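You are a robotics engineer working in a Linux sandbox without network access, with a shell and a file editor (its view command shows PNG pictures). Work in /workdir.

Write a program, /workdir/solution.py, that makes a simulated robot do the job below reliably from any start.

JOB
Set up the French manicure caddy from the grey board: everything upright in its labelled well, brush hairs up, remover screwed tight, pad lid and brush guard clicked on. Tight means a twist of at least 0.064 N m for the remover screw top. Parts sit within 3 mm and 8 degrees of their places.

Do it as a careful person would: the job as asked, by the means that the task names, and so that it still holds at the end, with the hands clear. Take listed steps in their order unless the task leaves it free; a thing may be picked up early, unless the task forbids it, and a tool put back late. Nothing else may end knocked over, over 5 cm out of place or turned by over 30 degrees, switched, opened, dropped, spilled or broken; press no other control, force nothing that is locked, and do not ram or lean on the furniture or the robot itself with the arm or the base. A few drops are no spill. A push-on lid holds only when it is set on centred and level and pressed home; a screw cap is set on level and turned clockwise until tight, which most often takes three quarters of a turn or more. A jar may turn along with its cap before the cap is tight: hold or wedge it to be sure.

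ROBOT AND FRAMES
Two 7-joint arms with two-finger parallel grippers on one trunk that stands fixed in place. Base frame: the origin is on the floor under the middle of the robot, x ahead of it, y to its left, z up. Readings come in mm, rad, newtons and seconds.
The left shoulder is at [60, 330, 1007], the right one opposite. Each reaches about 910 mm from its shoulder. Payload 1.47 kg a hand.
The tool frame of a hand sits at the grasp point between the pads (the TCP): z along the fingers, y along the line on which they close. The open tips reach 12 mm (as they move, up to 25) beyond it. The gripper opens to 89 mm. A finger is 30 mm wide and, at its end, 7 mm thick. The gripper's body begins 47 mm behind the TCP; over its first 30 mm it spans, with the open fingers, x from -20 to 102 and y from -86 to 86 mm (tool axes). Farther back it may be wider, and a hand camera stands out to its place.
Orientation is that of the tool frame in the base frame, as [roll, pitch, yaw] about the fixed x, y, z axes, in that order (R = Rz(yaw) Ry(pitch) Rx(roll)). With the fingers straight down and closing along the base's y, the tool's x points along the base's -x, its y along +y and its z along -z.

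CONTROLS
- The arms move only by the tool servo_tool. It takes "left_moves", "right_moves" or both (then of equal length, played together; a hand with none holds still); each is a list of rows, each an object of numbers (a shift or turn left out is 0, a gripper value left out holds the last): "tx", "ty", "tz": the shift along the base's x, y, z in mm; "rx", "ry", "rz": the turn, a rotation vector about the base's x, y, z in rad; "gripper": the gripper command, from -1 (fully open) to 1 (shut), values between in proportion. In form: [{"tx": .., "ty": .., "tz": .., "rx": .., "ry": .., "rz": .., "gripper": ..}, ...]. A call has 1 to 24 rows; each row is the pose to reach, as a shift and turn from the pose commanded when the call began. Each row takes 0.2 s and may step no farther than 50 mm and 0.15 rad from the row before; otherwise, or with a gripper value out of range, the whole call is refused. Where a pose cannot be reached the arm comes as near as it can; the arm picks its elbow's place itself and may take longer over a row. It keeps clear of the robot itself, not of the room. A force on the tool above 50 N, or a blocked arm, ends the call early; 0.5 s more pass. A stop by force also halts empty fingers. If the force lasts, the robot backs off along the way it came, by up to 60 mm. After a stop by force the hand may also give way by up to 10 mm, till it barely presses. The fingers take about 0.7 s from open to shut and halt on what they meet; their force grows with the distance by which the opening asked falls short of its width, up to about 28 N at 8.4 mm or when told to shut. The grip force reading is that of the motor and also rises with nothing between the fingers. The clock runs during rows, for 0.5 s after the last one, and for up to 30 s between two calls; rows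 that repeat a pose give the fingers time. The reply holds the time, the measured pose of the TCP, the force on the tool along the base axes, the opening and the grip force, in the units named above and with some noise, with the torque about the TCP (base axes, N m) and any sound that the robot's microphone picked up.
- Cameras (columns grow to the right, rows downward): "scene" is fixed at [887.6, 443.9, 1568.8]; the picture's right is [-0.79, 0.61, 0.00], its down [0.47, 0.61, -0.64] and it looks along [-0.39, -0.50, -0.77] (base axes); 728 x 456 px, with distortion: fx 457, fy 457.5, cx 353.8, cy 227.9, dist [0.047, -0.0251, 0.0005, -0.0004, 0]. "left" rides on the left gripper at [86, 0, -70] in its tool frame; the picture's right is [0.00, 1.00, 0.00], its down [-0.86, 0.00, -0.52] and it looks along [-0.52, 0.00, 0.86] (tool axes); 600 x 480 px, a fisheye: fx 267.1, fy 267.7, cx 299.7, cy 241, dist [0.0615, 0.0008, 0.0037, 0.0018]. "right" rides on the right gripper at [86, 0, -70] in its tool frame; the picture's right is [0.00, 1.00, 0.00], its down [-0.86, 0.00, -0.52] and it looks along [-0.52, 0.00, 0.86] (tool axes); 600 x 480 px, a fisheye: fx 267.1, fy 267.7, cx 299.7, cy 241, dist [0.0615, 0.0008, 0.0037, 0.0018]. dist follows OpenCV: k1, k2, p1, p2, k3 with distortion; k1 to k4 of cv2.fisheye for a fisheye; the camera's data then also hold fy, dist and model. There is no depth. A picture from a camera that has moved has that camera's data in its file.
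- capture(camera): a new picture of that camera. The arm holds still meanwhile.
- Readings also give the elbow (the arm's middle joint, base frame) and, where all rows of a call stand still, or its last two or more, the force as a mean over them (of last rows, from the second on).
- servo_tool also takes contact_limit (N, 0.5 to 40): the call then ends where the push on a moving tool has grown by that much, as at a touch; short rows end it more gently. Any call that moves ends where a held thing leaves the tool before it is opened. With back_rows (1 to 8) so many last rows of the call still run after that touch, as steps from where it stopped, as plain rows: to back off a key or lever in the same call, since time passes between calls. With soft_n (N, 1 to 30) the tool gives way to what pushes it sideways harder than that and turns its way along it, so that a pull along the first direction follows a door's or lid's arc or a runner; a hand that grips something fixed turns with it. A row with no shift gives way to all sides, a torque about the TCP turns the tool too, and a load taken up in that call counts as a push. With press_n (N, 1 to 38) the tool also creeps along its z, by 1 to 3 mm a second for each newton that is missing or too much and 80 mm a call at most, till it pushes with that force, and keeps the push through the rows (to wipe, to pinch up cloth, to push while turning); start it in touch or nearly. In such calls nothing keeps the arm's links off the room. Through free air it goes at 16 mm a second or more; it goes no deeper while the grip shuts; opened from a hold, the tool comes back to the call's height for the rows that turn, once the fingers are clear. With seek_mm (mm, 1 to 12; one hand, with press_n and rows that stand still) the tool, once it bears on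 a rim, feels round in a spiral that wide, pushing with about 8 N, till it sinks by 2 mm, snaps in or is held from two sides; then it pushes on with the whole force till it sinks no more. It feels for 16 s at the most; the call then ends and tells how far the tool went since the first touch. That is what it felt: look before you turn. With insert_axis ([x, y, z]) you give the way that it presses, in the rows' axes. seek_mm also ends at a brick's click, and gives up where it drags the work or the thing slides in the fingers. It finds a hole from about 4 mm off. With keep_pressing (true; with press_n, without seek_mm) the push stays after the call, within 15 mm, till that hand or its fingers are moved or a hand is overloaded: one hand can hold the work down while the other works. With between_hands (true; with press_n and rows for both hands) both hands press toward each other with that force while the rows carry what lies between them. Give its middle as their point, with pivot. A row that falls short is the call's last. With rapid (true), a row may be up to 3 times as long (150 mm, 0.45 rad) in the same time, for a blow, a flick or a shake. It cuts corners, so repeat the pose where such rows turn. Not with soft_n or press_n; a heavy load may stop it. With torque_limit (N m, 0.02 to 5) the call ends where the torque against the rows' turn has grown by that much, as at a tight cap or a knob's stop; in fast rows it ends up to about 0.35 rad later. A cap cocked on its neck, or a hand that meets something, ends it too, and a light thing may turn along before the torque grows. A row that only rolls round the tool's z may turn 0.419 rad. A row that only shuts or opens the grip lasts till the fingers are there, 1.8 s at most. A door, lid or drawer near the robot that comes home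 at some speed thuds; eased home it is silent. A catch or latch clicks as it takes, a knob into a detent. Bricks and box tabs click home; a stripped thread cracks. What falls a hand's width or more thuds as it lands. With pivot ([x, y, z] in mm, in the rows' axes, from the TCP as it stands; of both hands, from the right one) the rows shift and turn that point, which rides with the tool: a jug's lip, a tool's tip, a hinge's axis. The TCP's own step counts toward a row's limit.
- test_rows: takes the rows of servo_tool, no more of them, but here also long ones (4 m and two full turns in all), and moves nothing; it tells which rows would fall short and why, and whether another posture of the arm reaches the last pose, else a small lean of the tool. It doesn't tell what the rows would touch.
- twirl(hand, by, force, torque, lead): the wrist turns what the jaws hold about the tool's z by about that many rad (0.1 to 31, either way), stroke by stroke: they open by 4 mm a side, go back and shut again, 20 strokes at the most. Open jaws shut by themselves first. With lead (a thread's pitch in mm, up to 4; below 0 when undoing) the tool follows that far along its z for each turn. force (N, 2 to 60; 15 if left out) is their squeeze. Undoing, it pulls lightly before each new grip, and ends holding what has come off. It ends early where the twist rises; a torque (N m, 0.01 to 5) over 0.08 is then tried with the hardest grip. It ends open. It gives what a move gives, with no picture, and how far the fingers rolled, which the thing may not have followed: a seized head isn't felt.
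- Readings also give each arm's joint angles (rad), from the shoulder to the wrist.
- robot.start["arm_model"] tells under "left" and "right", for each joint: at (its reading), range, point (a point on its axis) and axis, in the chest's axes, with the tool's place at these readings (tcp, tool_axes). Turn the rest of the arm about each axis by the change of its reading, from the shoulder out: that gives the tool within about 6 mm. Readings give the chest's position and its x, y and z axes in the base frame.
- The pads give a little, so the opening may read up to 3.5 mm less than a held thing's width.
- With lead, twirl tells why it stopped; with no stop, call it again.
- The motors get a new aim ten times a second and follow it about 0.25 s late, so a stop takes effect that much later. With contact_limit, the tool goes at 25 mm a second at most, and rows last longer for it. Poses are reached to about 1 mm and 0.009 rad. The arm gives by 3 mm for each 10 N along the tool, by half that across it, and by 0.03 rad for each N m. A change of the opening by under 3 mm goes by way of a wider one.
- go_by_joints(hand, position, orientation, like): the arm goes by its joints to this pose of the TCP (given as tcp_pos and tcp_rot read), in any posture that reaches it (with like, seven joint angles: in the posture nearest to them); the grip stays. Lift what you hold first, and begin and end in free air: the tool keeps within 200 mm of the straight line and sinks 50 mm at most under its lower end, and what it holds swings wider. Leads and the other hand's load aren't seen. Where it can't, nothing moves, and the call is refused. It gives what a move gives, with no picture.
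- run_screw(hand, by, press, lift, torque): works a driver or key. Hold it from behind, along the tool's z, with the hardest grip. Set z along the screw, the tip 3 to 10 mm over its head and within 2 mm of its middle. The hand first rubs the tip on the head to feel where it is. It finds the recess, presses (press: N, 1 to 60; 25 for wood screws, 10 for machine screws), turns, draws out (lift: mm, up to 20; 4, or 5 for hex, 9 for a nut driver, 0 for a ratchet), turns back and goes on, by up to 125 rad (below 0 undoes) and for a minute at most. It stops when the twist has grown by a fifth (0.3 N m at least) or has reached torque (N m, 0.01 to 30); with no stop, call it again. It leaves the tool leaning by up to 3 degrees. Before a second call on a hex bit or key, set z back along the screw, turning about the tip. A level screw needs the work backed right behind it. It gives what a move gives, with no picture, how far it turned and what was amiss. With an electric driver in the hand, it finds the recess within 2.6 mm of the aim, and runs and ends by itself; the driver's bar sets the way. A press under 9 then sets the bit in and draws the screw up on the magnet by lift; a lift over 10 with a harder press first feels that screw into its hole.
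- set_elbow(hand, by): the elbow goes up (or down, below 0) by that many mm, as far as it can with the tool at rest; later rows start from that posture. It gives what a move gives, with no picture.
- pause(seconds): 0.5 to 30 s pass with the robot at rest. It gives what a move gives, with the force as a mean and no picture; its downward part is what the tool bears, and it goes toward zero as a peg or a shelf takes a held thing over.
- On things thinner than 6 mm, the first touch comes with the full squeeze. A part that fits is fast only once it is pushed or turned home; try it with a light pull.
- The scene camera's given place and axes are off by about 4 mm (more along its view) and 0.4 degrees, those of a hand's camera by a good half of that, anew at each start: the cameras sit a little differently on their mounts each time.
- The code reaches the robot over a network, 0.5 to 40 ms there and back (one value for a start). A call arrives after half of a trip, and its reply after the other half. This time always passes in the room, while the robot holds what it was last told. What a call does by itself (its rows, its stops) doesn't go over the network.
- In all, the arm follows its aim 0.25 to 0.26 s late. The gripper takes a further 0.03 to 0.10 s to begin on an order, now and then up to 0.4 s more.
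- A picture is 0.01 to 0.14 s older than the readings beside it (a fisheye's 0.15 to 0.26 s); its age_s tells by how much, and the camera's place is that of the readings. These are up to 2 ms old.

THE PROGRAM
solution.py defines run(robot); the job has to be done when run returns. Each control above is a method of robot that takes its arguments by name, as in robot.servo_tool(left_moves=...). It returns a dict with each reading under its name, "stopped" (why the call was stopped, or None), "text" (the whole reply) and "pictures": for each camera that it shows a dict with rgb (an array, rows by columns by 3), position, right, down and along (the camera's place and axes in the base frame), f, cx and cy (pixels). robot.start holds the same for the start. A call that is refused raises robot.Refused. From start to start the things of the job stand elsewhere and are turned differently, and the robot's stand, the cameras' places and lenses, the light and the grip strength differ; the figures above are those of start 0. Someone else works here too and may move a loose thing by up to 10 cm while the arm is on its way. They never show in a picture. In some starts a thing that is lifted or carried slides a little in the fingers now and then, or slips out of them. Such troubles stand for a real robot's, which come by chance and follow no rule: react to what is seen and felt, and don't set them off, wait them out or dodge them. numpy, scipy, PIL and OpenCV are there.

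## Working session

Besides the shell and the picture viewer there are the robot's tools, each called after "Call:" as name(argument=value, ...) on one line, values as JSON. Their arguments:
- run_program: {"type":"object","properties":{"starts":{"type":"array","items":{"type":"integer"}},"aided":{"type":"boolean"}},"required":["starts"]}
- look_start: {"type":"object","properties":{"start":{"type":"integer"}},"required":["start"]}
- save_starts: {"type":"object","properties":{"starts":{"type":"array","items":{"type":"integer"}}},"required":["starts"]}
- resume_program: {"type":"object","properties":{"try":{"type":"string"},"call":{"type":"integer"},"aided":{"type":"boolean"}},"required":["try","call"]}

Start 0 reads:
time_s: 0.0
left_tcp_pos: [364.2, 144.2, 1099.2]
left_tcp_rot: [3.142, 0.0, -3.141]
left_force: [-0.5, -0.1, -0.1]
left_moment: [0.02, 0.0, -0.01]
left_grip_width: 88.8
left_finger_force: 0.1
left_joint angles: [1.066, -0.449, -0.394, 2.056, -0.168, 1.506, -2.423]
left_elbow: [34.2, 412.2, 1292.4]
right_tcp_pos: [406.9, -220.6, 1042.4]
right_tcp_rot: [-3.141, 0.002, 3.14]
right_force: [-0.8, 0.1, 0.7]
right_moment: [0.03, 0.0, 0.02]
right_grip_width: 89.0
right_finger_force: 0.0
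right_joint angles: [1.363, -0.63, -0.805, 2.187, -0.443, 1.438, -2.412]
right_elbow: [66.4, -480.8, 1266.5]
chest position: [0.0, -0.0, 1006.8]
chest axes: [[1.0, -0.0002, 0.0], [0.0002, 1.0, 0.0], [0.0, 0.0, 1.0]]
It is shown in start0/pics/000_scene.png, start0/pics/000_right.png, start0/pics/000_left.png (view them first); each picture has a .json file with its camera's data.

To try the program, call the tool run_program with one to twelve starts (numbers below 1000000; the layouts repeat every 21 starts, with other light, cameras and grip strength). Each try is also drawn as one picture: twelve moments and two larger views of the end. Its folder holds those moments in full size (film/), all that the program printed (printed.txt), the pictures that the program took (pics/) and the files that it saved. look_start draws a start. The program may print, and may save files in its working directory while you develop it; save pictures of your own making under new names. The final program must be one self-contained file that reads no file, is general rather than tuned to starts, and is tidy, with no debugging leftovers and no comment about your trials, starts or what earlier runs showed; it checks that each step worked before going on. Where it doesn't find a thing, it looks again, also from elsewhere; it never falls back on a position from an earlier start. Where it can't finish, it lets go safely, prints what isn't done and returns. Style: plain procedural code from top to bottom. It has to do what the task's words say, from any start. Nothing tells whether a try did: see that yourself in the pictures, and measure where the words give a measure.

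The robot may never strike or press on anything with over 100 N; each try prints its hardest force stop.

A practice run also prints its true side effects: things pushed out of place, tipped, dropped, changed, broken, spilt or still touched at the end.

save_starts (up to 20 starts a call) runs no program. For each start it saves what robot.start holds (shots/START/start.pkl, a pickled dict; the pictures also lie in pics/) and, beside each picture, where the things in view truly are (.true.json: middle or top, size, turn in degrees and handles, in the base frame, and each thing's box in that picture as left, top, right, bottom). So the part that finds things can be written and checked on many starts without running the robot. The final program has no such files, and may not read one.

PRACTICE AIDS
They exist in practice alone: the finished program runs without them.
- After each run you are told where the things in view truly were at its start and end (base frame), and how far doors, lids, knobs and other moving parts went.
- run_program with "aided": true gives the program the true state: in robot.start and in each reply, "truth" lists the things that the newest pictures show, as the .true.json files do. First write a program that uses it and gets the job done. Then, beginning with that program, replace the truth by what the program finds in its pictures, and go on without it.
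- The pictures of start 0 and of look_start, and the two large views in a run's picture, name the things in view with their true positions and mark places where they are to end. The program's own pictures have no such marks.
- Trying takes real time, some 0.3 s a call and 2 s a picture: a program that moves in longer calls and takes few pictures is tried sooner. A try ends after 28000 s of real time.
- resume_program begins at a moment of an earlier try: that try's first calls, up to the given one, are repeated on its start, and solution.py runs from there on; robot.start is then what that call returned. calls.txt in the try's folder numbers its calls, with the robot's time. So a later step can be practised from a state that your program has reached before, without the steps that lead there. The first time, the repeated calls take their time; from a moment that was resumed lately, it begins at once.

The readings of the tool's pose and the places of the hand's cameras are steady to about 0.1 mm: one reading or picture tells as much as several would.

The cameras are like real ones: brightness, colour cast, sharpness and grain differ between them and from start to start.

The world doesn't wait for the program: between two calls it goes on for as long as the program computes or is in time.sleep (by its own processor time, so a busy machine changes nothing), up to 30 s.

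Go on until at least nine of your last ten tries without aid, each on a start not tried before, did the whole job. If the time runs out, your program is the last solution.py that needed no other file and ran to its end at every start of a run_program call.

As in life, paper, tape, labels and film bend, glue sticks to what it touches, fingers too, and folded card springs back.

```bash
cd /workdir; ls -laR . | head -50; cat start0/pics/*.json; nproc; free -g; python3 -V; pip list 2>/dev/null
```

```text
.:
total 16
drwxr-xr-x  4 agent agent 4096 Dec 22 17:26 .
drwxr-xr-x 22 root  root  4096 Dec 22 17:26 ..
drwxr-xr-x  2 agent agent 4096 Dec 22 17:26 pics
drwxr-xr-x  3 agent agent 4096 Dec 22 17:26 start0

./pics:
total 8
drwxr-xr-x 2 agent agent 4096 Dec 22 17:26 .
drwxr-xr-x 4 agent agent 4096 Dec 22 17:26 ..

./start0:
total 12
drwxr-xr-x 3 agent agent 4096 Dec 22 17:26 .
drwxr-xr-x 4 agent agent 4096 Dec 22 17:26 ..
drwxr-xr-x 2 agent agent 4096 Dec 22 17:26 pics

./start0/pics:
total 1220
drwxr-xr-x 2 agent agent   4096 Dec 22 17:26 .
drwxr-xr-x 3 agent agent   4096 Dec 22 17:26 ..
-rw-r--r-- 1 agent agent    268 Jan  1  1970 000_left.json
-rw-r--r-- 1 agent agent 364630 Jan  1  1970 000_left.png
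-rw-r--r-- 1 agent agent    270 Jan  1  1970 000_right.json
-rw-r--r-- 1 agent agent 365713 Jan  1  1970 000_right.png
-rw-r--r-- 1 agent agent    273 Jan  1  1970 000_scene.json
-rw-r--r-- 1 agent agent 490223 Jan  1  1970 000_scene.png
{"position": [278.8, 144.6, 1169.1], "right": [0.0005, 1.0, -0.001], "down": [0.8553, 0.0001, 0.5181], "along": [0.5181, -0.0011, -0.8553], "f": 267.1, "cx": 299.7, "cy": 241.0, "fy": 267.7, "dist": [0.0615, 0.0008, 0.0037, 0.0018], "model": "fisheye", "age_s": 0.176}{"position": [321.2, -220.5, 1113.2], "right": [0.0013, 1.0, -0.001], "down": [0.8549, -0.0006, 0.5189], "along": [0.5189, -0.0015, -0.8549], "f": 267.1, "cx": 299.7, "cy": 241.0, "fy": 267.7, "dist": [0.0615, 0.0008, 0.0037, 0.0018], "model": "fisheye", "age_s": 0.195}{"position": [887.6, 443.9, 1568.8], "right": [-0.7902, 0.6129, 0.0], "down": [0.4716, 0.608, -0.6387], "along": [-0.3914, -0.5047, -0.7695], "f": 457.0, "cx": 353.8, "cy": 227.9, "fy": 457.5, "dist": [0.047, -0.0251, 0.0005, -0.0004, 0], "model": "radial", "age_s": 0.055}2
               total        used        free      shared  buff/cache   available
Mem:               3           0           3           0           0           3
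Swap:              0           0           0
Python 3.13.15
```

View /workdir/start0/pics/000_scene.png

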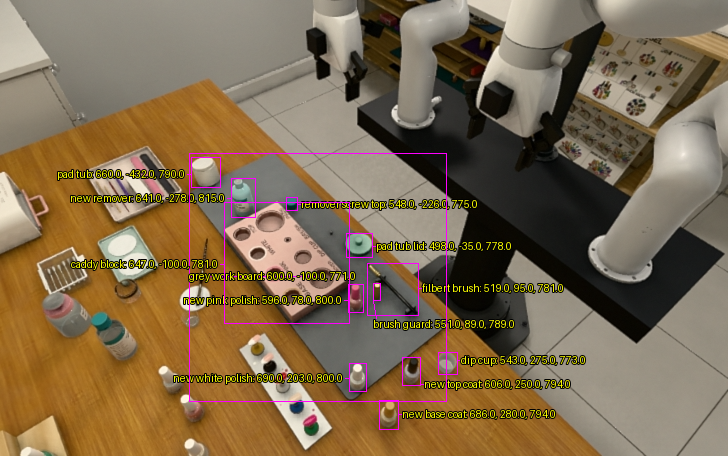

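View /workdir/start0/pics/000_right.png

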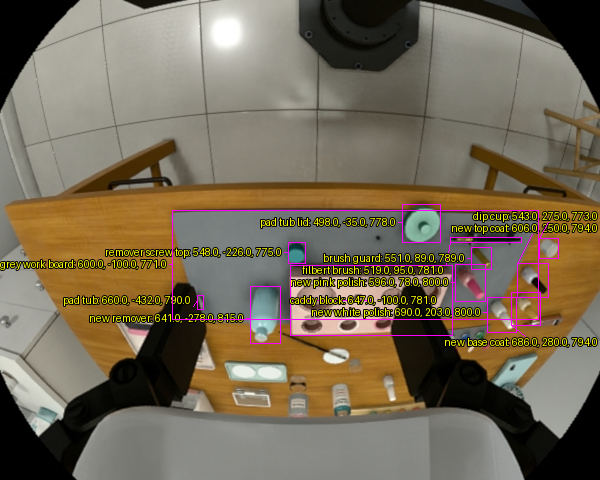

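View /workdir/start0/pics/000_left.png

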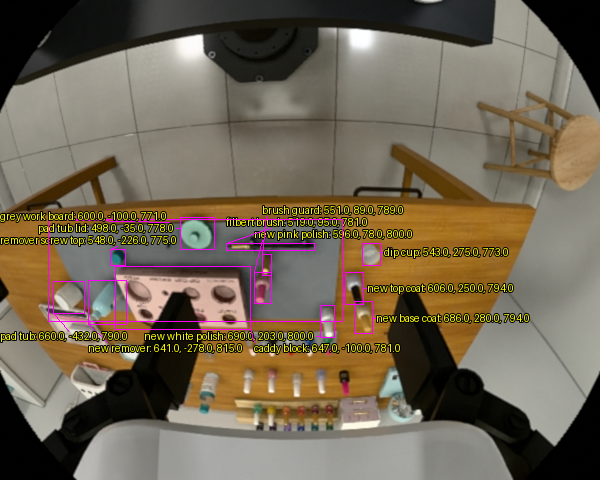

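Call:
save_starts(starts=[0,1,2,3,4,5,6,7,8,9,10,11,12,13,14,15,16,17,18,19])

```text
shots/0: start.pkl, pics/000_scene.true.json, pics/000_right.true.json, pics/000_left.true.json
shots/1: start.pkl, pics/000_scene.true.json, pics/000_right.true.json, pics/000_left.true.json
shots/2: start.pkl, pics/000_scene.true.json, pics/000_right.true.json, pics/000_left.true.json
shots/3: start.pkl, pics/000_scene.true.json, pics/000_right.true.json, pics/000_left.true.json
shots/4: start.pkl, pics/000_scene.true.json, pics/000_right.true.json, pics/000_left.true.json
shots/5: start.pkl, pics/000_scene.true.json, pics/000_right.true.json, pics/000_left.true.json
shots/6: start.pkl, pics/000_scene.true.json, pics/000_right.true.json, pics/000_left.true.json
shots/7: start.pkl, pics/000_scene.true.json, pics/000_right.true.json, pics/000_left.true.json
shots/8: start.pkl, pics/000_scene.true.json, pics/000_right.true.json, pics/000_left.true.json
shots/9: start.pkl, pics/000_scene.true.json, pics/000_right.true.json, pics/000_left.true.json
shots/10: start.pkl, pics/000_scene.true.json, pics/000_right.true.json, pics/000_left.true.json
shots/11: start.pkl, pics/000_scene.true.json, pics/000_right.true.json, pics/000_left.true.json
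shots/12: start.pkl, pics/000_scene.true.json, pics/000_right.true.json, pics/000_left.true.json
shots/13: start.pkl, pics/000_scene.true.json, pics/000_right.true.json, pics/000_left.true.json
shots/14: start.pkl, pics/000_scene.true.json, pics/000_right.true.json, pics/000_left.true.json
shots/15: start.pkl, pics/000_scene.true.json, pics/000_right.true.json, pics/000_left.true.json
shots/16: start.pkl, pics/000_scene.true.json, pics/000_right.true.json, pics/000_left.true.json
shots/17: start.pkl, pics/000_scene.true.json, pics/000_right.true.json, pics/000_left.true.json
shots/18: start.pkl, pics/000_scene.true.json, pics/000_right.true.json, pics/000_left.true.json
shots/19: start.pkl, pics/000_scene.true.json, pics/000_right.true.json, pics/000_left.true.json
```

Call:
look_start(start=1)

```text
time_s: 0.0
left_tcp_pos: [305.4, 646.5, 1047.7]
left_tcp_rot: [3.141, 0.0, -3.141]
left_force: [0.5, -0.3, 0.8]
left_moment: [-0.01, -0.01, -0.01]
left_grip_width: 88.7
left_finger_force: 0.1
left_joint angles: [-1.18, -0.276, 0.234, 2.086, 0.065, 1.325, 2.171]
left_elbow: [62.5, 295.8, 1303.6]
right_tcp_pos: [383.1, -81.6, 1089.8]
right_tcp_rot: [-3.142, 0.0, -3.141]
right_force: [0.8, 0.0, -0.4]
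right_moment: [-0.01, 0.02, -0.02]
right_grip_width: 88.9
right_finger_force: 0.0
right_joint angles: [0.771, -0.239, -0.099, 1.939, -0.024, 1.442, -2.464]
right_elbow: [49.4, -348.0, 1303.0]
chest position: [0.1, 0.2, 1006.8]
chest axes: [[1.0, -0.0002, 0.0], [0.0002, 1.0, 0.0], [0.0, 0.0, 1.0]]
pictures: runs/002_start1/pics/000_scene.png, runs/002_start1/pics/000_right.png, runs/002_start1/pics/000_left.png
```

```bash
cd /workdir; ls shots/0 shots/0/pics; cat shots/0/pics/000_scene.true.json | python3 -m json.tool | head -150; python3 -c "
import pickle
d=pickle.load(open('shots/0/start.pkl','rb'))
for k,v in d.items():
    if k=='pictures':
        for kk,vv in v.items(): print(kk,{a:(b if a!='rgb' else b.shape) for a,b in vv.items()})
    else: print(k,v)
"; python3 -c "import cv2,scipy,numpy;print(cv2.__version__,scipy.__version__,numpy.__version__)"; python3 -c "import matplotlib"; python3 -c "import torch"; python3 -c "import sklearn"; which gcc g++ cc
```

```text
shots/0:
pics
start.pkl

shots/0/pics:
000_left.json
000_left.png
000_left.true.json
000_right.json
000_right.png
000_right.true.json
000_scene.json
000_scene.png
000_scene.true.json
{
    "time_s": 0.0,
    "things": [
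        {
            "name": "new white polish",
            "centre": [
                690.0,
                203.0,
                800.0
            ],
            "size": [
                29.0,
                29.0,
                69.0
            ],
            "yaw": -123.0,
            "tilt": 0,
            "foot_top_z": [
                766.0,
                835.0
            ],
            "box": [
                349,
                363,
                366,
                391
            ]
        },
        {
            "name": "new top coat",
            "centre": [
                606.0,
                250.0,
                794.0
            ],
            "size": [
                29.0,
                29.0,
                69.0
            ],
            "yaw": -9.0,
            "tilt": 0,
            "foot_top_z": [
                760.0,
                829.0
            ],
            "box": [
                402,
                357,
                420,
                385
            ]
        },
        {
            "name": "new base coat",
            "centre": [
                686.0,
                280.0,
                794.0
            ],
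            "size": [
                29.0,
                29.0,
                69.0
            ],
            "yaw": -71.0,
            "tilt": 0,
            "foot_top_z": [
                760.0,
                829.0
            ],
            "box": [
                379,
                400,
                398,
                429
            ]
        },
        {
            "name": "new pink polish",
            "centre": [
                596.0,
                78.0,
                800.0
            ],
            "size": [
                29.0,
                29.0,
                69.0
            ],
            "yaw": -43.0,
            "tilt": 0,
            "foot_top_z": [
                766.0,
                835.0
            ],
            "box": [
                348,
                284,
                363,
                312
            ]
        },
        {
            "name": "new remover",
            "centre": [
                641.0,
                -278.0,
                815.0
            ],
            "size": [
                42.0,
                42.0,
                98.0
            ],
            "yaw": 103.0,
            "tilt": 0,
            "foot_top_z": [
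                766.0,
                864.0
            ],
            "box": [
                231,
                178,
                255,
                217
            ]
        },
        {
            "name": "dip cup",
            "centre": [
                543.0,
                275.0,
                773.0
            ],
            "size": [
                32.0,
                30.0,
                25.0
            ],
            "yaw": 31.0,
            "tilt": 0,
            "foot_top_z": [
                760.0,
                785.0
            ],
            "box": [
                438,
                352,
                457,
stopped None
text time_s: 0.0
left_tcp_pos: [364.2, 144.2, 1099.2]
left_tcp_rot: [3.142, 0.0, -3.141]
left_force: [-0.5, -0.1, -0.1]
left_moment: [0.02, 0.0, -0.01]
left_grip_width: 88.8
left_finger_force: 0.1
left_joint angles: [1.066, -0.449, -0.394, 2.056, -0.168, 1.506, -2.423]
left_elbow: [34.2, 412.2, 1292.4]
right_tcp_pos: [406.9, -220.6, 1042.4]
right_tcp_rot: [-3.141, 0.002, 3.14]
right_force: [-0.8, 0.1, 0.7]
right_moment: [0.03, 0.0, 0.02]
right_grip_width: 89.0
right_finger_force: 0.0
right_joint angles: [1.363, -0.63, -0.805, 2.187, -0.443, 1.438, -2.412]
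right_elbow: [66.4, -480.8, 1266.5]
chest position: [0.0, -0.0, 1006.8]
chest axes: [[1.0, -0.0002, 0.0], [0.0002, 1.0, 0.0], [0.0, 0.0, 1.0]]
time_s 0.0
left_tcp_pos [364.2, 144.2, 1099.2]
left_tcp_rot [3.142, 0.0, -3.141]
left_force [-0.5, -0.1, -0.1]
left_moment [0.02, 0.0, -0.01]
left_grip_width 88.8
left_finger_force 0.1
left_joint angles [1.066, -0.449, -0.394, 2.056, -0.168, 1.506, -2.423]
left_elbow [34.2, 412.2, 1292.4]
right_tcp_pos [406.9, -220.6, 1042.4]
right_tcp_rot [-3.141, 0.002, 3.14]
right_force [-0.8, 0.1, 0.7]
right_moment [0.03, 0.0, 0.02]
right_grip_width 89.0
right_finger_force 0.0
right_joint angles [1.363, -0.63, -0.805, 2.187, -0.443, 1.438, -2.412]
right_elbow [66.4, -480.8, 1266.5]
chest position [0.0, -0.0, 1006.8]
chest axes [[1.0, -0.0002, 0.0], [0.0002, 1.0, 0.0], [0.0, 0.0, 1.0]]
scene {'position': array([ 887.6,  443.9, 1568.8]), 'right': array([-0.7902,  0.6129,  0.    ]), 'down': array([ 0.4716,  0.608 , -0.6387]), 'along': array([-0.3914, -0.5047, -0.7695]), 'f': 457.0, 'cx': 353.8, 'cy': 227.9, 'fy': 457.5, 'dist': array([ 0.047 , -0.0251,  0.0005, -0.0004,  0.    ]), 'model': 'radial', 'age_s': 0.055, 'rgb': (456, 728, 3)}
right {'position': array([ 321.2, -220.5, 1113.2]), 'right': array([ 0.0013,  1.    , -0.001 ]), 'down': array([ 8.549e-01, -6.000e-04,  5.189e-01]), 'along': array([ 0.5189, -0.0015, -0.8549]), 'f': 267.1, 'cx': 299.7, 'cy': 241.0, 'fy': 267.7, 'dist': array([0.0615, 0.0008, 0.0037, 0.0018]), 'model': 'fisheye', 'age_s': 0.195, 'rgb': (480, 600, 3)}
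left {'position': array([ 278.8,  144.6, 1169.1]), 'right': array([ 5.e-04,  1.e+00, -1.e-03]), 'down': array([8.553e-01, 1.000e-04, 5.181e-01]), 'along': array([ 0.5181, -0.0011, -0.8553]), 'f': 267.1, 'cx': 299.7, 'cy': 241.0, 'fy': 267.7, 'dist': array([0.0615, 0.0008, 0.0037, 0.0018]), 'model': 'fisheye', 'age_s': 0.176, 'rgb': (480, 600, 3)}
arm_model {'left': {'at': [1.06692, -0.44925, -0.39497, 2.05582, -0.16825, 1.50535, -2.42304], 'range': [[-3.05433, 3.05433], [-2.02458, 2.05949], [-3.05433, 3.05433], [-0.05236, 3.15905], [-3.05433, 3.05433], [-1.65806, 3.10669], [-3.05433, 3.05433]], 'point': [[60.0, 330.0, 0.0], [60.0, 330.0, 0.0], [-1.4, 441.4, 263.9], [37.3, 412.9, 285.0], [306.8, 194.4, 338.9], [306.8, 194.4, 338.9], [364.0, 144.3, 241.9]], 'axis': [[0.0, 0.0, -1.0], [0.8757, 0.4828, 0.0], [0.2097, -0.3803, -0.9008], [0.641, 0.7492, -0.1671], [-0.751, 0.6571, 0.0653], [0.6585, 0.7526, 0.0], [0.0, 0.0001, 1.0]], 'slides': [False, False, False, False, False, False, False], 'tcp': [364.1, 144.3, 92.1], 'tool_axes': [[-1.0, 0.0002, 0.0], [0.0002, 1.0, -0.0001], [0.0, -0.0001, -1.0]]}, 'right': {'at': [1.36345, -0.63094, -0.80477, 2.18637, -0.44419, 1.4378, -2.41274], 'range': [[-3.05433, 3.05433], [-2.02458, 2.05949], [-3.05433, 3.05433], [-0.05236, 3.15905], [-3.05433, 3.05433], [-1.65806, 3.10669], [-3.05433, 3.05433]], 'point': [[60.0, -330.0, 0.0], [60.0, -330.0, 0.0], [24.4, -499.1, 236.6], [67.5, -478.2, 258.1], [350.0, -270.9, 282.1], [350.0, -270.9, 282.1], [406.8, -220.4, 185.2]], 'axis': [[0.0, 0.0, 1.0], [-0.9786, 0.2059, 0.0], [-0.1214, -0.5772, 0.8075], [-0.5587, 0.7122, 0.4251], [0.74, 0.6595, -0.1323], [-0.6654, 0.7465, -0.0009], [0.0009, -0.0005, -1.0]], 'slides': [False, False, False, False, False, False, False], 'tcp': [406.9, -220.5, 35.4],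 'tool_axes': [[-1.0, 0.0009, -0.0009], [0.0009, 1.0, -0.0005], [0.0009, -0.0005, -1.0]]}}
4.12.0 1.16.1 2.3.5Traceback (most recent call last):
  File "<string>", line 1, in <module>
    import matplotlib
ModuleNotFoundError: No module named 'matplotlib'
Traceback (most recent call last):
  File "<string>", line 1, in <module>
    import torch
ModuleNotFoundError: No module named 'torch'
Traceback (most recent call last):
  File "<string>", line 1, in <module>
    import sklearn
ModuleNotFoundError: No module named 'sklearn'
which: no gcc in (/usr/local/sbin:/usr/local/bin:/usr/sbin:/usr/bin:/sbin:/bin)
which: no g++ in (/usr/local/sbin:/usr/local/bin:/usr/sbin:/usr/bin:/sbin:/bin)
which: no cc in (/usr/local/sbin:/usr/local/bin:/usr/sbin:/usr/bin:/sbin:/bin)
```

View /workdir/runs/002_start1/pics/000_scene.png

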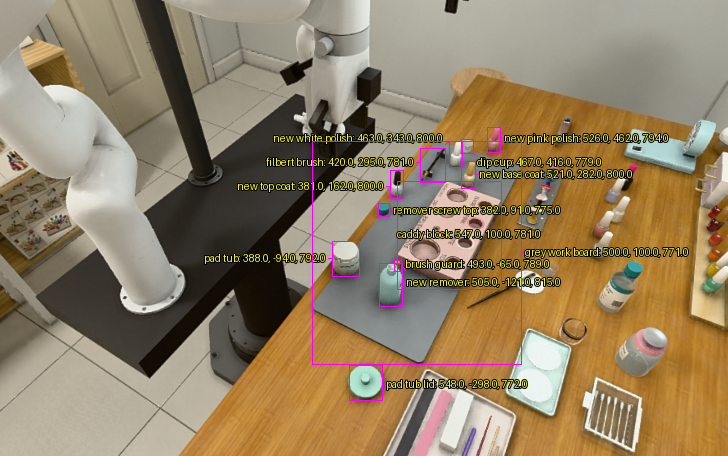

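```bash
cd /workdir; python3 -c "
import json
d=json.load(open('shots/0/pics/000_scene.true.json'))
print({k:v for k,v in d.items() if k!='things'})
for t in d['things']: print(t)
import pickle
for s in range(20):
    T={}
    for c in ['scene','left','right']:
        d=json.load(open(f'shots/{s}/pics/000_{c}.true.json'))
        for t in d['things']: T[t['name']]=t
    p=pickle.load(open(f'shots/{s}/start.pkl','rb'))
    print('---',s,p['left_tcp_pos'],p['right_tcp_pos'],p['pictures']['scene']['position'],p['pictures']['scene']['f'],p['chest position'])
    for n in sorted(T):
        t=T[n]; print('   ',n,t['centre'],t['size'],t['yaw'],t['tilt'],t.get('foot_top_z'))
" > truth_all.txt; head -130 truth_all.txt
```

```text
{'time_s': 0.0}
{'name': 'new white polish', 'centre': [690.0, 203.0, 800.0], 'size': [29.0, 29.0, 69.0], 'yaw': -123.0, 'tilt': 0, 'foot_top_z': [766.0, 835.0], 'box': [349, 363, 366, 391]}
{'name': 'new top coat', 'centre': [606.0, 250.0, 794.0], 'size': [29.0, 29.0, 69.0], 'yaw': -9.0, 'tilt': 0, 'foot_top_z': [760.0, 829.0], 'box': [402, 357, 420, 385]}
{'name': 'new base coat', 'centre': [686.0, 280.0, 794.0], 'size': [29.0, 29.0, 69.0], 'yaw': -71.0, 'tilt': 0, 'foot_top_z': [760.0, 829.0], 'box': [379, 400, 398, 429]}
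{'name': 'new pink polish', 'centre': [596.0, 78.0, 800.0], 'size': [29.0, 29.0, 69.0], 'yaw': -43.0, 'tilt': 0, 'foot_top_z': [766.0, 835.0], 'box': [348, 284, 363, 312]}
{'name': 'new remover', 'centre': [641.0, -278.0, 815.0], 'size': [42.0, 42.0, 98.0], 'yaw': 103.0, 'tilt': 0, 'foot_top_z': [766.0, 864.0], 'box': [231, 178, 255, 217]}
{'name': 'dip cup', 'centre': [543.0, 275.0, 773.0], 'size': [32.0, 30.0, 25.0], 'yaw': 31.0, 'tilt': 0, 'foot_top_z': [760.0, 785.0], 'box': [438, 352, 457, 374]}
{'name': 'pad tub', 'centre': [660.0, -432.0, 790.0], 'size': [56.0, 56.0, 52.0], 'yaw': -23.0, 'tilt': 10, 'foot_top_z': [758.0, 822.0], 'box': [191, 157, 220, 187]}
{'name': 'filbert brush', 'centre': [519.0, 95.0, 781.0], 'size': [10.0, 10.0, 153.0], 'yaw': 2.0, 'tilt': 90, 'foot_top_z': [775.0, 788.0], 'box': [367, 263, 418, 315]}
{'name': 'remover screw top', 'centre': [548.0, -226.0, 775.0], 'size': [26.0, 26.0, 18.0], 'yaw': -17.0, 'tilt': 0, 'foot_top_z': [766.0, 784.0], 'box': [286, 197, 297, 210]}
{'name': 'pad tub lid', 'centre': [498.0, -35.0, 778.0], 'size': [58.0, 58.0, 24.0], 'yaw': -176.0, 'tilt': 0, 'foot_top_z': [766.0, 790.0], 'box': [346, 233, 372, 257]}
{'name': 'brush guard', 'centre': [551.0, 89.0, 789.0], 'size': [12.0, 12.0, 46.0], 'yaw': 72.0, 'tilt': 0, 'foot_top_z': [766.0, 812.0], 'box': [373, 283, 380, 300]}
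{'name': 'grey work board', 'centre': [600.0, -100.0, 771.0], 'size': [640.0, 240.0, 22.0], 'yaw': -90.0, 'tilt': 0, 'foot_top_z': [760.0, 782.0], 'box': [189, 153, 446, 401]}
{'name': 'caddy block', 'centre': [647.0, -100.0, 781.0], 'size': [270.0, 136.0, 30.0], 'yaw': -90.0, 'tilt': 0, 'foot_top_z': [766.0, 796.0], 'box': [224, 202, 349, 323]}
--- 0 [364.2, 144.2, 1099.2] [406.9, -220.6, 1042.4] [ 887.6  443.9 1568.8] 457.0 [0.0, -0.0, 1006.8]
    brush guard [551.0, 89.0, 789.0] [12.0, 12.0, 46.0] 72.0 0 [766.0, 812.0]
    caddy block [647.0, -100.0, 781.0] [270.0, 136.0, 30.0] -90.0 0 [766.0, 796.0]
    dip cup [543.0, 275.0, 773.0] [32.0, 30.0, 25.0] 31.0 0 [760.0, 785.0]
    filbert brush [519.0, 95.0, 781.0] [10.0, 10.0, 153.0] 2.0 90 [775.0, 788.0]
    grey work board [600.0, -100.0, 771.0] [640.0, 240.0, 22.0] -90.0 0 [760.0, 782.0]
    new base coat [686.0, 280.0, 794.0] [29.0, 29.0, 69.0] -71.0 0 [760.0, 829.0]
    new pink polish [596.0, 78.0, 800.0] [29.0, 29.0, 69.0] -43.0 0 [766.0, 835.0]
    new remover [641.0, -278.0, 815.0] [42.0, 42.0, 98.0] 103.0 0 [766.0, 864.0]
    new top coat [606.0, 250.0, 794.0] [29.0, 29.0, 69.0] -9.0 0 [760.0, 829.0]
    new white polish [690.0, 203.0, 800.0] [29.0, 29.0, 69.0] -123.0 0 [766.0, 835.0]
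    pad tub [660.0, -432.0, 790.0] [56.0, 56.0, 52.0] -23.0 10 [758.0, 822.0]
    pad tub lid [498.0, -35.0, 778.0] [58.0, 58.0, 24.0] -176.0 0 [766.0, 790.0]
    remover screw top [548.0, -226.0, 775.0] [26.0, 26.0, 18.0] -17.0 0 [766.0, 784.0]
--- 1 [305.4, 646.5, 1047.7] [383.1, -81.6, 1089.8] [ 708.4 -611.4 1525.2] 449.8 [0.1, 0.2, 1006.8]
    brush guard [493.0, -65.0, 789.0] [12.0, 12.0, 46.0] 172.0 0 [766.0, 812.0]
    caddy block [547.0, 100.0, 781.0] [270.0, 136.0, 30.0] -90.0 0 [766.0, 796.0]
    dip cup [467.0, 416.0, 779.0] [32.0, 30.0, 25.0] 24.0 0 [766.0, 791.0]
    filbert brush [420.0, 295.0, 781.0] [10.0, 10.0, 153.0] 2.0 90 [775.0, 788.0]
    grey work board [500.0, 100.0, 771.0] [640.0, 240.0, 22.0] -90.0 0 [760.0, 782.0]
    new base coat [521.0, 282.0, 800.0] [29.0, 29.0, 69.0] 94.0 0 [766.0, 835.0]
    new pink polish [526.0, 462.0, 794.0] [29.0, 29.0, 69.0] -70.0 0 [760.0, 829.0]
    new remover [505.0, -121.0, 815.0] [42.0, 42.0, 98.0] 162.0 0 [766.0, 864.0]
    new top coat [381.0, 162.0, 800.0] [29.0, 29.0, 69.0] 33.0 0 [766.0, 835.0]
    new white polish [463.0, 343.0, 800.0] [29.0, 29.0, 69.0] 113.0 0 [766.0, 835.0]
    pad tub [388.0, -94.0, 792.0] [56.0, 56.0, 52.0] 58.0 0 [766.0, 818.0]
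    pad tub lid [548.0, -298.0, 772.0] [58.0, 58.0, 24.0] -143.0 0 [760.0, 784.0]
    remover screw top [382.0, 91.0, 775.0] [26.0, 26.0, 18.0] 159.0 0 [766.0, 784.0]
--- 2 [370.7, 126.7, 1102.5] [367.8, -134.4, 1121.9] [ 747.9  628.1 1559.5] 425.1 [0.1, 0.2, 1007.0]
    brush guard [584.0, 318.0, 789.0] [12.0, 12.0, 46.0] 77.0 0 [766.0, 812.0]
    caddy block [547.0, 50.0, 781.0] [270.0, 136.0, 30.0] -90.0 0 [766.0, 796.0]
    dip cup [594.0, 232.0, 779.0] [32.0, 30.0, 25.0] 20.0 0 [766.0, 791.0]
    filbert brush [419.0, 245.0, 781.0] [10.0, 10.0, 153.0] 2.0 90 [775.0, 788.0]
    grey work board [500.0, 50.0, 771.0] [640.0, 240.0, 22.0] -90.0 0 [760.0, 782.0]
    new base coat [404.0, 111.0, 800.0] [29.0, 29.0, 69.0] 95.0 0 [766.0, 835.0]
    new pink polish [546.0, 435.0, 794.0] [29.0, 29.0, 69.0] -166.0 0 [760.0, 829.0]
    new remover [541.0, -132.0, 815.0] [42.0, 42.0, 98.0] 175.0 0 [766.0, 864.0]
    new top coat [517.0, 432.0, 774.0] [29.0, 29.0, 69.0] 4.0 90 [754.0, 794.0]
    new white polish [512.0, 313.0, 800.0] [29.0, 29.0, 69.0] -138.0 0 [766.0, 835.0]
    pad tub [427.0, -301.0, 786.0] [56.0, 56.0, 52.0] 74.0 0 [760.0, 812.0]
    pad tub lid [407.0, 41.0, 779.0] [58.0, 58.0, 24.0] 156.0 1 [766.0, 792.0]
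    remover screw top [514.0, -303.0, 769.0] [26.0, 26.0, 18.0] 99.0 0 [760.0, 778.0]
--- 3 [448.9, 112.8, 1048.4] [446.1, -298.2, 1040.4] [ 857.9 -409.6 1617.5] 461.0 [-0.0, 0.1, 1006.9]
    brush guard [388.0, 95.0, 789.0] [12.0, 12.0, 46.0] -99.0 0 [766.0, 812.0]
    caddy block [547.0, -50.0, 781.0] [270.0, 136.0, 30.0] -90.0 0 [766.0, 796.0]
    dip cup [387.0, -76.0, 779.0] [32.0, 30.0, 25.0] -126.0 0 [766.0, 791.0]
    filbert brush [420.0, 145.0, 781.0] [10.0, 10.0, 153.0] 2.0 90 [775.0, 788.0]
    grey work board [500.0, -50.0, 771.0] [640.0, 240.0, 22.0] -90.0 0 [760.0, 782.0]
    new base coat [365.0, -149.0, 794.0] [29.0, 29.0, 69.0] 87.0 0 [760.0, 829.0]
    new pink polish [540.0, 136.0, 800.0] [29.0, 29.0, 69.0] -174.0 0 [766.0, 835.0]
    new remover [395.0, -296.0, 815.0] [42.0, 42.0, 98.0] 56.0 0 [766.0, 864.0]
    new top coat [401.0, -6.0, 800.0] [29.0, 29.0, 69.0] -105.0 0 [766.0, 835.0]
    new white polish [451.0, 339.0, 794.0] [29.0, 29.0, 69.0] 16.0 0 [760.0, 829.0]
    pad tub [551.0, -249.0, 792.0] [56.0, 56.0, 52.0] 84.0 0 [766.0, 818.0]
    pad tub lid [582.0, -337.0, 778.0] [58.0, 58.0, 24.0] -175.0 0 [766.0, 790.0]
    practice nail with the black peg [695.0, 131.0, 784.0] [25.0, 25.0, 40.0] -85.0 0 [764.0, 804.0]
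    practice nail with the gold peg [695.0, 87.0, 784.0] [25.0, 25.0, 40.0] -85.0 0 [764.0, 804.0]
    practice nail with the white peg [695.0, 175.0, 784.0] [25.0, 25.0, 40.0] -90.0 0 [764.0, 804.0]
    remover screw top [421.0, -171.0, 775.0] [26.0, 26.0, 18.0] 113.0 0 [766.0, 784.0]
--- 4 [434.7, 158.4, 1049.6] [449.9, -668.2, 1062.4] [ 853.8 -944.  1470.5] 611.9 [-0.0, -0.1, 1007.0]
    brush guard [649.0, -197.0, 789.0] [12.0, 12.0, 46.0] -26.0 0 [766.0, 812.0]
    caddy block [697.0, 100.0, 781.0] [270.0, 136.0, 30.0] -90.0 0 [766.0, 796.0]
    dip cup [519.0, 277.0, 776.0] [32.0, 30.0, 25.0] -142.0 17 [757.0, 794.0]
    filbert brush [569.0, 295.0, 781.0] [10.0, 10.0, 153.0] 2.0 90 [775.0, 788.0]
    grey work board [650.0, 100.0, 771.0] [640.0, 240.0, 22.0] -90.0 0 [760.0, 782.0]
    new base coat [661.0, 450.0, 794.0] [29.0, 29.0, 69.0] 123.0 0 [760.0, 829.0]
    new pink polish [546.0, 127.0, 800.0] [29.0, 29.0, 69.0] 97.0 0 [766.0, 835.0]
    new remover [668.0, -108.0, 815.0] [42.0, 42.0, 98.0] 38.0 0 [766.0, 864.0]
    new top coat [712.0, 337.0, 800.0] [29.0, 29.0, 69.0] 99.0 0 [766.0, 835.0]
    new white polish [640.0, 297.0, 800.0] [29.0, 29.0, 69.0] 38.0 0 [766.0, 835.0]
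    pad tub [593.0, -169.0, 792.0] [56.0, 56.0, 52.0] -90.0 0 [766.0, 818.0]
    pad tub lid [651.0, -287.0, 772.0] [58.0, 58.0, 24.0] 99.0 0 [760.0, 784.0]
    remover screw top [720.0, -208.0, 775.0] [26.0, 26.0, 18.0] 51.0 0 [766.0, 784.0]
--- 5 [319.7, 635.0, 1030.3] [365.9, -139.4, 1092.7] [ 938.1 -514.4 1560.3] 468.9 [0.0, 0.1, 1006.9]
    brush guard [607.0, 188.0, 789.0] [12.0, 12.0, 46.0] -79.0 0 [766.0, 812.0]
    dip cup [522.0, 14.0, 777.0] [32.0, 30.0, 25.0] -26.0 23 [757.0, 796.0]
    filbert brush [570.0, 245.0, 781.0] [10.0, 10.0, 153.0] 2.0 90 [775.0, 788.0]
    new base coat [536.0, 254.0, 800.0] [29.0, 29.0, 69.0] -92.0 0 [766.0, 835.0]
    new pink polish [614.0, 270.0, 800.0] [29.0, 29.0, 69.0] -79.0 0 [766.0, 835.0]
    new remover [589.0, -190.0, 815.0] [42.0, 42.0, 98.0] -86.0 0 [766.0, 864.0]
    new top coat [733.0, 303.0, 800.0] [29.0, 29.0, 69.0] 98.0 0 [766.0, 835.0]
    new white polish [655.0, 428.0, 774.0] [29.0, 29.0, 69.0] 178.0 90 [754.0, 794.0]
    pad tub [554.0, -314.0, 786.0] [56.0, 56.0, 52.0] -100.0 0 [760.0, 812.0]
    pad tub lid [573.0, -105.0, 778.0] [58.0, 58.0, 24.0] 31.0 0 [766.0, 790.0]
    remover screw top [523.0, 122.0, 773.0] [26.0, 26.0, 18.0] -171.0 20 [759.0, 786.0]
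--- 6 [359.3, 155.7, 1095.4] [422.2, -190.0, 1039.3] [1046.2  -10.  1702.5] 610.5 [0.0, -0.0, 1007.2]
    brush guard [502.0, 168.0, 789.0] [12.0, 12.0, 46.0] -128.0 0 [766.0, 812.0]
    caddy block [597.0, 0.0, 781.0] [270.0, 136.0, 30.0] -90.0 0 [766.0, 796.0]
    clean-up brush [742.0, -94.0, 764.0] [166.0, 8.0, 7.0] 58.0 2 [758.0, 770.0]
    dip cup [423.0, 144.0, 777.0] [32.0, 30.0, 25.0] -11.0 27 [757.0, 796.0]
    filbert brush [470.0, 195.0, 781.0] [10.0, 10.0, 153.0] 2.0 90 [775.0, 788.0]
    grey work board [550.0, 0.0, 771.0] [640.0, 240.0, 22.0] -90.0 0 [760.0, 782.0]
    new base coat [547.0, 223.0, 800.0] [29.0, 29.0, 69.0] 141.0 0 [766.0, 835.0]
    new pink polish [546.0, 375.0, 774.0] [29.0, 29.0, 69.0] 3.0 90 [757.0, 791.0]
    new remover [440.0, -122.0, 815.0] [42.0, 42.0, 98.0] 10.0 0 [766.0, 864.0]
    new top coat [600.0, 217.0, 800.0] [29.0, 29.0, 69.0] 102.0 0 [766.0, 835.0]
    new white polish [571.0, 401.0, 794.0] [29.0, 29.0, 69.0] -120.0 0 [760.0, 829.0]
    pad tub [629.0, -277.0, 792.0] [56.0, 56.0, 52.0] 142.0 0 [766.0, 818.0]
    pad tub lid [613.0, -395.0, 772.0] [58.0, 58.0, 24.0] 116.0 0 [760.0, 784.0]
    remover screw top [626.0, -180.0, 775.0] [26.0, 26.0, 18.0] -127.0 0 [766.0, 784.0]
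--- 7 [476.7, 240.8, 1012.2] [356.8, -161.3, 1103.0] [ 977.9   -9.8 1683.3] 595.9 [0.0, 0.2, 1007.0]
    brush guard [690.0, -192.0, 789.0] [12.0, 12.0, 46.0] 104.0 0 [766.0, 812.0]
    caddy block [647.0, 100.0, 781.0] [270.0, 136.0, 30.0] -90.0 0 [766.0, 796.0]
    dip cup [466.0, 258.0, 773.0] [32.0, 30.0, 25.0] -92.0 0 [760.0, 785.0]
    filbert brush [519.0, 295.0, 781.0] [10.0, 10.0, 153.0] 2.0 90 [775.0, 788.0]
    grey work board [600.0, 100.0, 771.0] [640.0, 240.0, 22.0] -90.0 0 [760.0, 782.0]
    new base coat [503.0, 146.0, 800.0] [29.0, 29.0, 69.0] 120.0 0 [766.0, 835.0]
    new pink polish [565.0, 467.0, 774.0] [29.0, 29.0, 69.0] 38.0 90 [757.0, 791.0]
    new remover [673.0, -121.0, 815.0] [42.0, 42.0, 98.0] 83.0 0 [766.0, 864.0]
    new top coat [592.0, 505.0, 794.0] [29.0, 29.0, 69.0] 53.0 0 [760.0, 829.0]
    new white polish [648.0, 306.0, 800.0] [29.0, 29.0, 69.0] -78.0 0 [766.0, 835.0]
    pad tub [631.0, -205.0, 792.0] [56.0, 56.0, 52.0] 31.0 0 [766.0, 818.0]
    pad tub lid [513.0, -163.0, 778.0] [58.0, 58.0, 24.0] 119.0 0 [766.0, 790.0]
    practice nail with the black peg [795.0, 281.0, 784.0] [25.0, 25.0, 40.0] -85.0 0 [764.0, 804.0]
    practice nail with the gold peg [795.0, 237.0, 784.0] [25.0, 25.0, 40.0] -85.0 0 [764.0, 804.0]
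    practice nail with the white peg [795.0, 325.0, 784.0] [25.0, 25.0, 40.0] -90.0 0 [764.0, 804.0]Traceback (most recent call last):
  File "<string>", line 15, in <module>
    t=T[n]; print('   ',n,t['centre'],t['size'],t['yaw'],t['tilt'],t.get('foot_top_z'))
                                      ~^^^^^^^^
KeyError: 'size'
```

```bash
cd /workdir; grep -e '^---' -e caddy -e 'work board' -e filbert truth_all.txt | tail -80
```

```text
{'name': 'filbert brush', 'centre': [519.0, 95.0, 781.0], 'size': [10.0, 10.0, 153.0], 'yaw': 2.0, 'tilt': 90, 'foot_top_z': [775.0, 788.0], 'box': [367, 263, 418, 315]}
{'name': 'grey work board', 'centre': [600.0, -100.0, 771.0], 'size': [640.0, 240.0, 22.0], 'yaw': -90.0, 'tilt': 0, 'foot_top_z': [760.0, 782.0], 'box': [189, 153, 446, 401]}
{'name': 'caddy block', 'centre': [647.0, -100.0, 781.0], 'size': [270.0, 136.0, 30.0], 'yaw': -90.0, 'tilt': 0, 'foot_top_z': [766.0, 796.0], 'box': [224, 202, 349, 323]}
--- 0 [364.2, 144.2, 1099.2] [406.9, -220.6, 1042.4] [ 887.6  443.9 1568.8] 457.0 [0.0, -0.0, 1006.8]
    caddy block [647.0, -100.0, 781.0] [270.0, 136.0, 30.0] -90.0 0 [766.0, 796.0]
    filbert brush [519.0, 95.0, 781.0] [10.0, 10.0, 153.0] 2.0 90 [775.0, 788.0]
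    grey work board [600.0, -100.0, 771.0] [640.0, 240.0, 22.0] -90.0 0 [760.0, 782.0]
--- 1 [305.4, 646.5, 1047.7] [383.1, -81.6, 1089.8] [ 708.4 -611.4 1525.2] 449.8 [0.1, 0.2, 1006.8]
    caddy block [547.0, 100.0, 781.0] [270.0, 136.0, 30.0] -90.0 0 [766.0, 796.0]
    filbert brush [420.0, 295.0, 781.0] [10.0, 10.0, 153.0] 2.0 90 [775.0, 788.0]
    grey work board [500.0, 100.0, 771.0] [640.0, 240.0, 22.0] -90.0 0 [760.0, 782.0]
--- 2 [370.7, 126.7, 1102.5] [367.8, -134.4, 1121.9] [ 747.9  628.1 1559.5] 425.1 [0.1, 0.2, 1007.0]
    caddy block [547.0, 50.0, 781.0] [270.0, 136.0, 30.0] -90.0 0 [766.0, 796.0]
    filbert brush [419.0, 245.0, 781.0] [10.0, 10.0, 153.0] 2.0 90 [775.0, 788.0]
    grey work board [500.0, 50.0, 771.0] [640.0, 240.0, 22.0] -90.0 0 [760.0, 782.0]
--- 3 [448.9, 112.8, 1048.4] [446.1, -298.2, 1040.4] [ 857.9 -409.6 1617.5] 461.0 [-0.0, 0.1, 1006.9]
    caddy block [547.0, -50.0, 781.0] [270.0, 136.0, 30.0] -90.0 0 [766.0, 796.0]
    filbert brush [420.0, 145.0, 781.0] [10.0, 10.0, 153.0] 2.0 90 [775.0, 788.0]
    grey work board [500.0, -50.0, 771.0] [640.0, 240.0, 22.0] -90.0 0 [760.0, 782.0]
--- 4 [434.7, 158.4, 1049.6] [449.9, -668.2, 1062.4] [ 853.8 -944.  1470.5] 611.9 [-0.0, -0.1, 1007.0]
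    caddy block [697.0, 100.0, 781.0] [270.0, 136.0, 30.0] -90.0 0 [766.0, 796.0]
    filbert brush [569.0, 295.0, 781.0] [10.0, 10.0, 153.0] 2.0 90 [775.0, 788.0]
    grey work board [650.0, 100.0, 771.0] [640.0, 240.0, 22.0] -90.0 0 [760.0, 782.0]
--- 5 [319.7, 635.0, 1030.3] [365.9, -139.4, 1092.7] [ 938.1 -514.4 1560.3] 468.9 [0.0, 0.1, 1006.9]
    filbert brush [570.0, 245.0, 781.0] [10.0, 10.0, 153.0] 2.0 90 [775.0, 788.0]
--- 6 [359.3, 155.7, 1095.4] [422.2, -190.0, 1039.3] [1046.2  -10.  1702.5] 610.5 [0.0, -0.0, 1007.2]
    caddy block [597.0, 0.0, 781.0] [270.0, 136.0, 30.0] -90.0 0 [766.0, 796.0]
    filbert brush [470.0, 195.0, 781.0] [10.0, 10.0, 153.0] 2.0 90 [775.0, 788.0]
    grey work board [550.0, 0.0, 771.0] [640.0, 240.0, 22.0] -90.0 0 [760.0, 782.0]
--- 7 [476.7, 240.8, 1012.2] [356.8, -161.3, 1103.0] [ 977.9   -9.8 1683.3] 595.9 [0.0, 0.2, 1007.0]
    caddy block [647.0, 100.0, 781.0] [270.0, 136.0, 30.0] -90.0 0 [766.0, 796.0]
    filbert brush [519.0, 295.0, 781.0] [10.0, 10.0, 153.0] 2.0 90 [775.0, 788.0]
    grey work board [600.0, 100.0, 771.0] [640.0, 240.0, 22.0] -90.0 0 [760.0, 782.0]
--- 8 [411.5, 340.2, 1027.7] [386.1, -65.2, 1097.2] [ 960.6 -394.2 1496. ] 487.8 [0.2, 0.1, 1007.0]
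    caddy block [497.0, 100.0, 781.0] [270.0, 136.0, 30.0] -90.0 0 [766.0, 796.0]
    filbert brush [370.0, 295.0, 781.0] [10.0, 10.0, 153.0] 2.0 90 [775.0, 788.0]
--- 9 [438.6, 321.0, 1012.5] [447.6, -117.2, 1030.1] [ 843.8  684.  1438.6] 486.0 [0.2, -0.2, 1007.2]
    caddy block [547.0, 50.0, 781.0] [270.0, 136.0, 30.0] -90.0 0 [766.0, 796.0]
    filbert brush [419.0, 245.0, 781.0] [10.0, 10.0, 153.0] 2.0 90 [775.0, 788.0]
    grey work board [500.0, 50.0, 771.0] [640.0, 240.0, 22.0] -90.0 0 [760.0, 782.0]
--- 10 [414.7, 282.6, 1122.0] [462.7, -6.1, 1022.7] [ 900.6 -116.4 1665. ] 536.8 [0.1, -0.2, 1007.0]
    caddy block [497.0, 100.0, 781.0] [270.0, 136.0, 30.0] -90.0 0 [766.0, 796.0]
```

```bash
cd /workdir; cat > tt.py <<'E'
import json,pickle,sys
def truth(s):
    T={}
    for c in ['scene','left','right']:
        d=json.load(open(f'shots/{s}/pics/000_{c}.true.json'))
        for t in d['things']: T[t['name']]=t
    return T
if __name__=='__main__':
  names=['caddy block','new white polish','new pink polish','new top coat','new base coat','new remover','remover screw top','pad tub','pad tub lid','dip cup','brush guard']
  other=set()
  for s in range(21):
    T=truth(s)
    b=T.get('filbert brush')
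    c=T['caddy block']['centre'] if 'caddy block' in T else None
    print('---',s,c,b and b['centre'])
    o=[]
    for n in names[1:]:
        t=T.get(n)
        if t is None: o.append(n+' ?'); continue
        p=t.get('centre',t.get('top'))
        o.append(f"{n.replace('new ','')[:13]} {int(p[0])},{int(p[1])},{int(p[2])}"+(f" T{t['tilt']} y{t['yaw']}" if t.get('tilt',0)>1 else ''))
    print('    '+'; '.join(o))
    for n in T:
        if n not in names+['filbert brush','grey work board']:
            if n not in other: print('      other',T[n])
            other.add(n)
E
echo
```

```text
(no output)
```

Call:
save_starts(starts=[20,21,22,23,24,25,26,27,28,29,30,31,32,33,34,35,36,37,38,39])

```text
shots/20: start.pkl, pics/000_scene.true.json, pics/000_right.true.json, pics/000_left.true.json
shots/21: start.pkl, pics/000_scene.true.json, pics/000_right.true.json, pics/000_left.true.json
shots/22: start.pkl, pics/000_scene.true.json, pics/000_right.true.json, pics/000_left.true.json
shots/23: start.pkl, pics/000_scene.true.json, pics/000_right.true.json, pics/000_left.true.json
shots/24: start.pkl, pics/000_scene.true.json, pics/000_right.true.json, pics/000_left.true.json
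shots/25: start.pkl, pics/000_scene.true.json, pics/000_right.true.json, pics/000_left.true.json
shots/26: start.pkl, pics/000_scene.true.json, pics/000_right.true.json, pics/000_left.true.json
shots/27: start.pkl, pics/000_scene.true.json, pics/000_right.true.json, pics/000_left.true.json
shots/28: start.pkl, pics/000_scene.true.json, pics/000_right.true.json, pics/000_left.true.json
shots/29: start.pkl, pics/000_scene.true.json, pics/000_right.true.json, pics/000_left.true.json
shots/30: start.pkl, pics/000_scene.true.json, pics/000_right.true.json, pics/000_left.true.json
shots/31: start.pkl, pics/000_scene.true.json, pics/000_right.true.json, pics/000_left.true.json
shots/32: start.pkl, pics/000_scene.true.json, pics/000_right.true.json, pics/000_left.true.json
shots/33: start.pkl, pics/000_scene.true.json, pics/000_right.true.json, pics/000_left.true.json
shots/34: start.pkl, pics/000_scene.true.json, pics/000_right.true.json, pics/000_left.true.json
shots/35: start.pkl, pics/000_scene.true.json, pics/000_right.true.json, pics/000_left.true.json
shots/36: start.pkl, pics/000_scene.true.json, pics/000_right.true.json, pics/000_left.true.json
shots/37: start.pkl, pics/000_scene.true.json, pics/000_right.true.json, pics/000_left.true.json
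shots/38: start.pkl, pics/000_scene.true.json, pics/000_right.true.json, pics/000_left.true.json
shots/39: start.pkl, pics/000_scene.true.json, pics/000_right.true.json, pics/000_left.true.json
```

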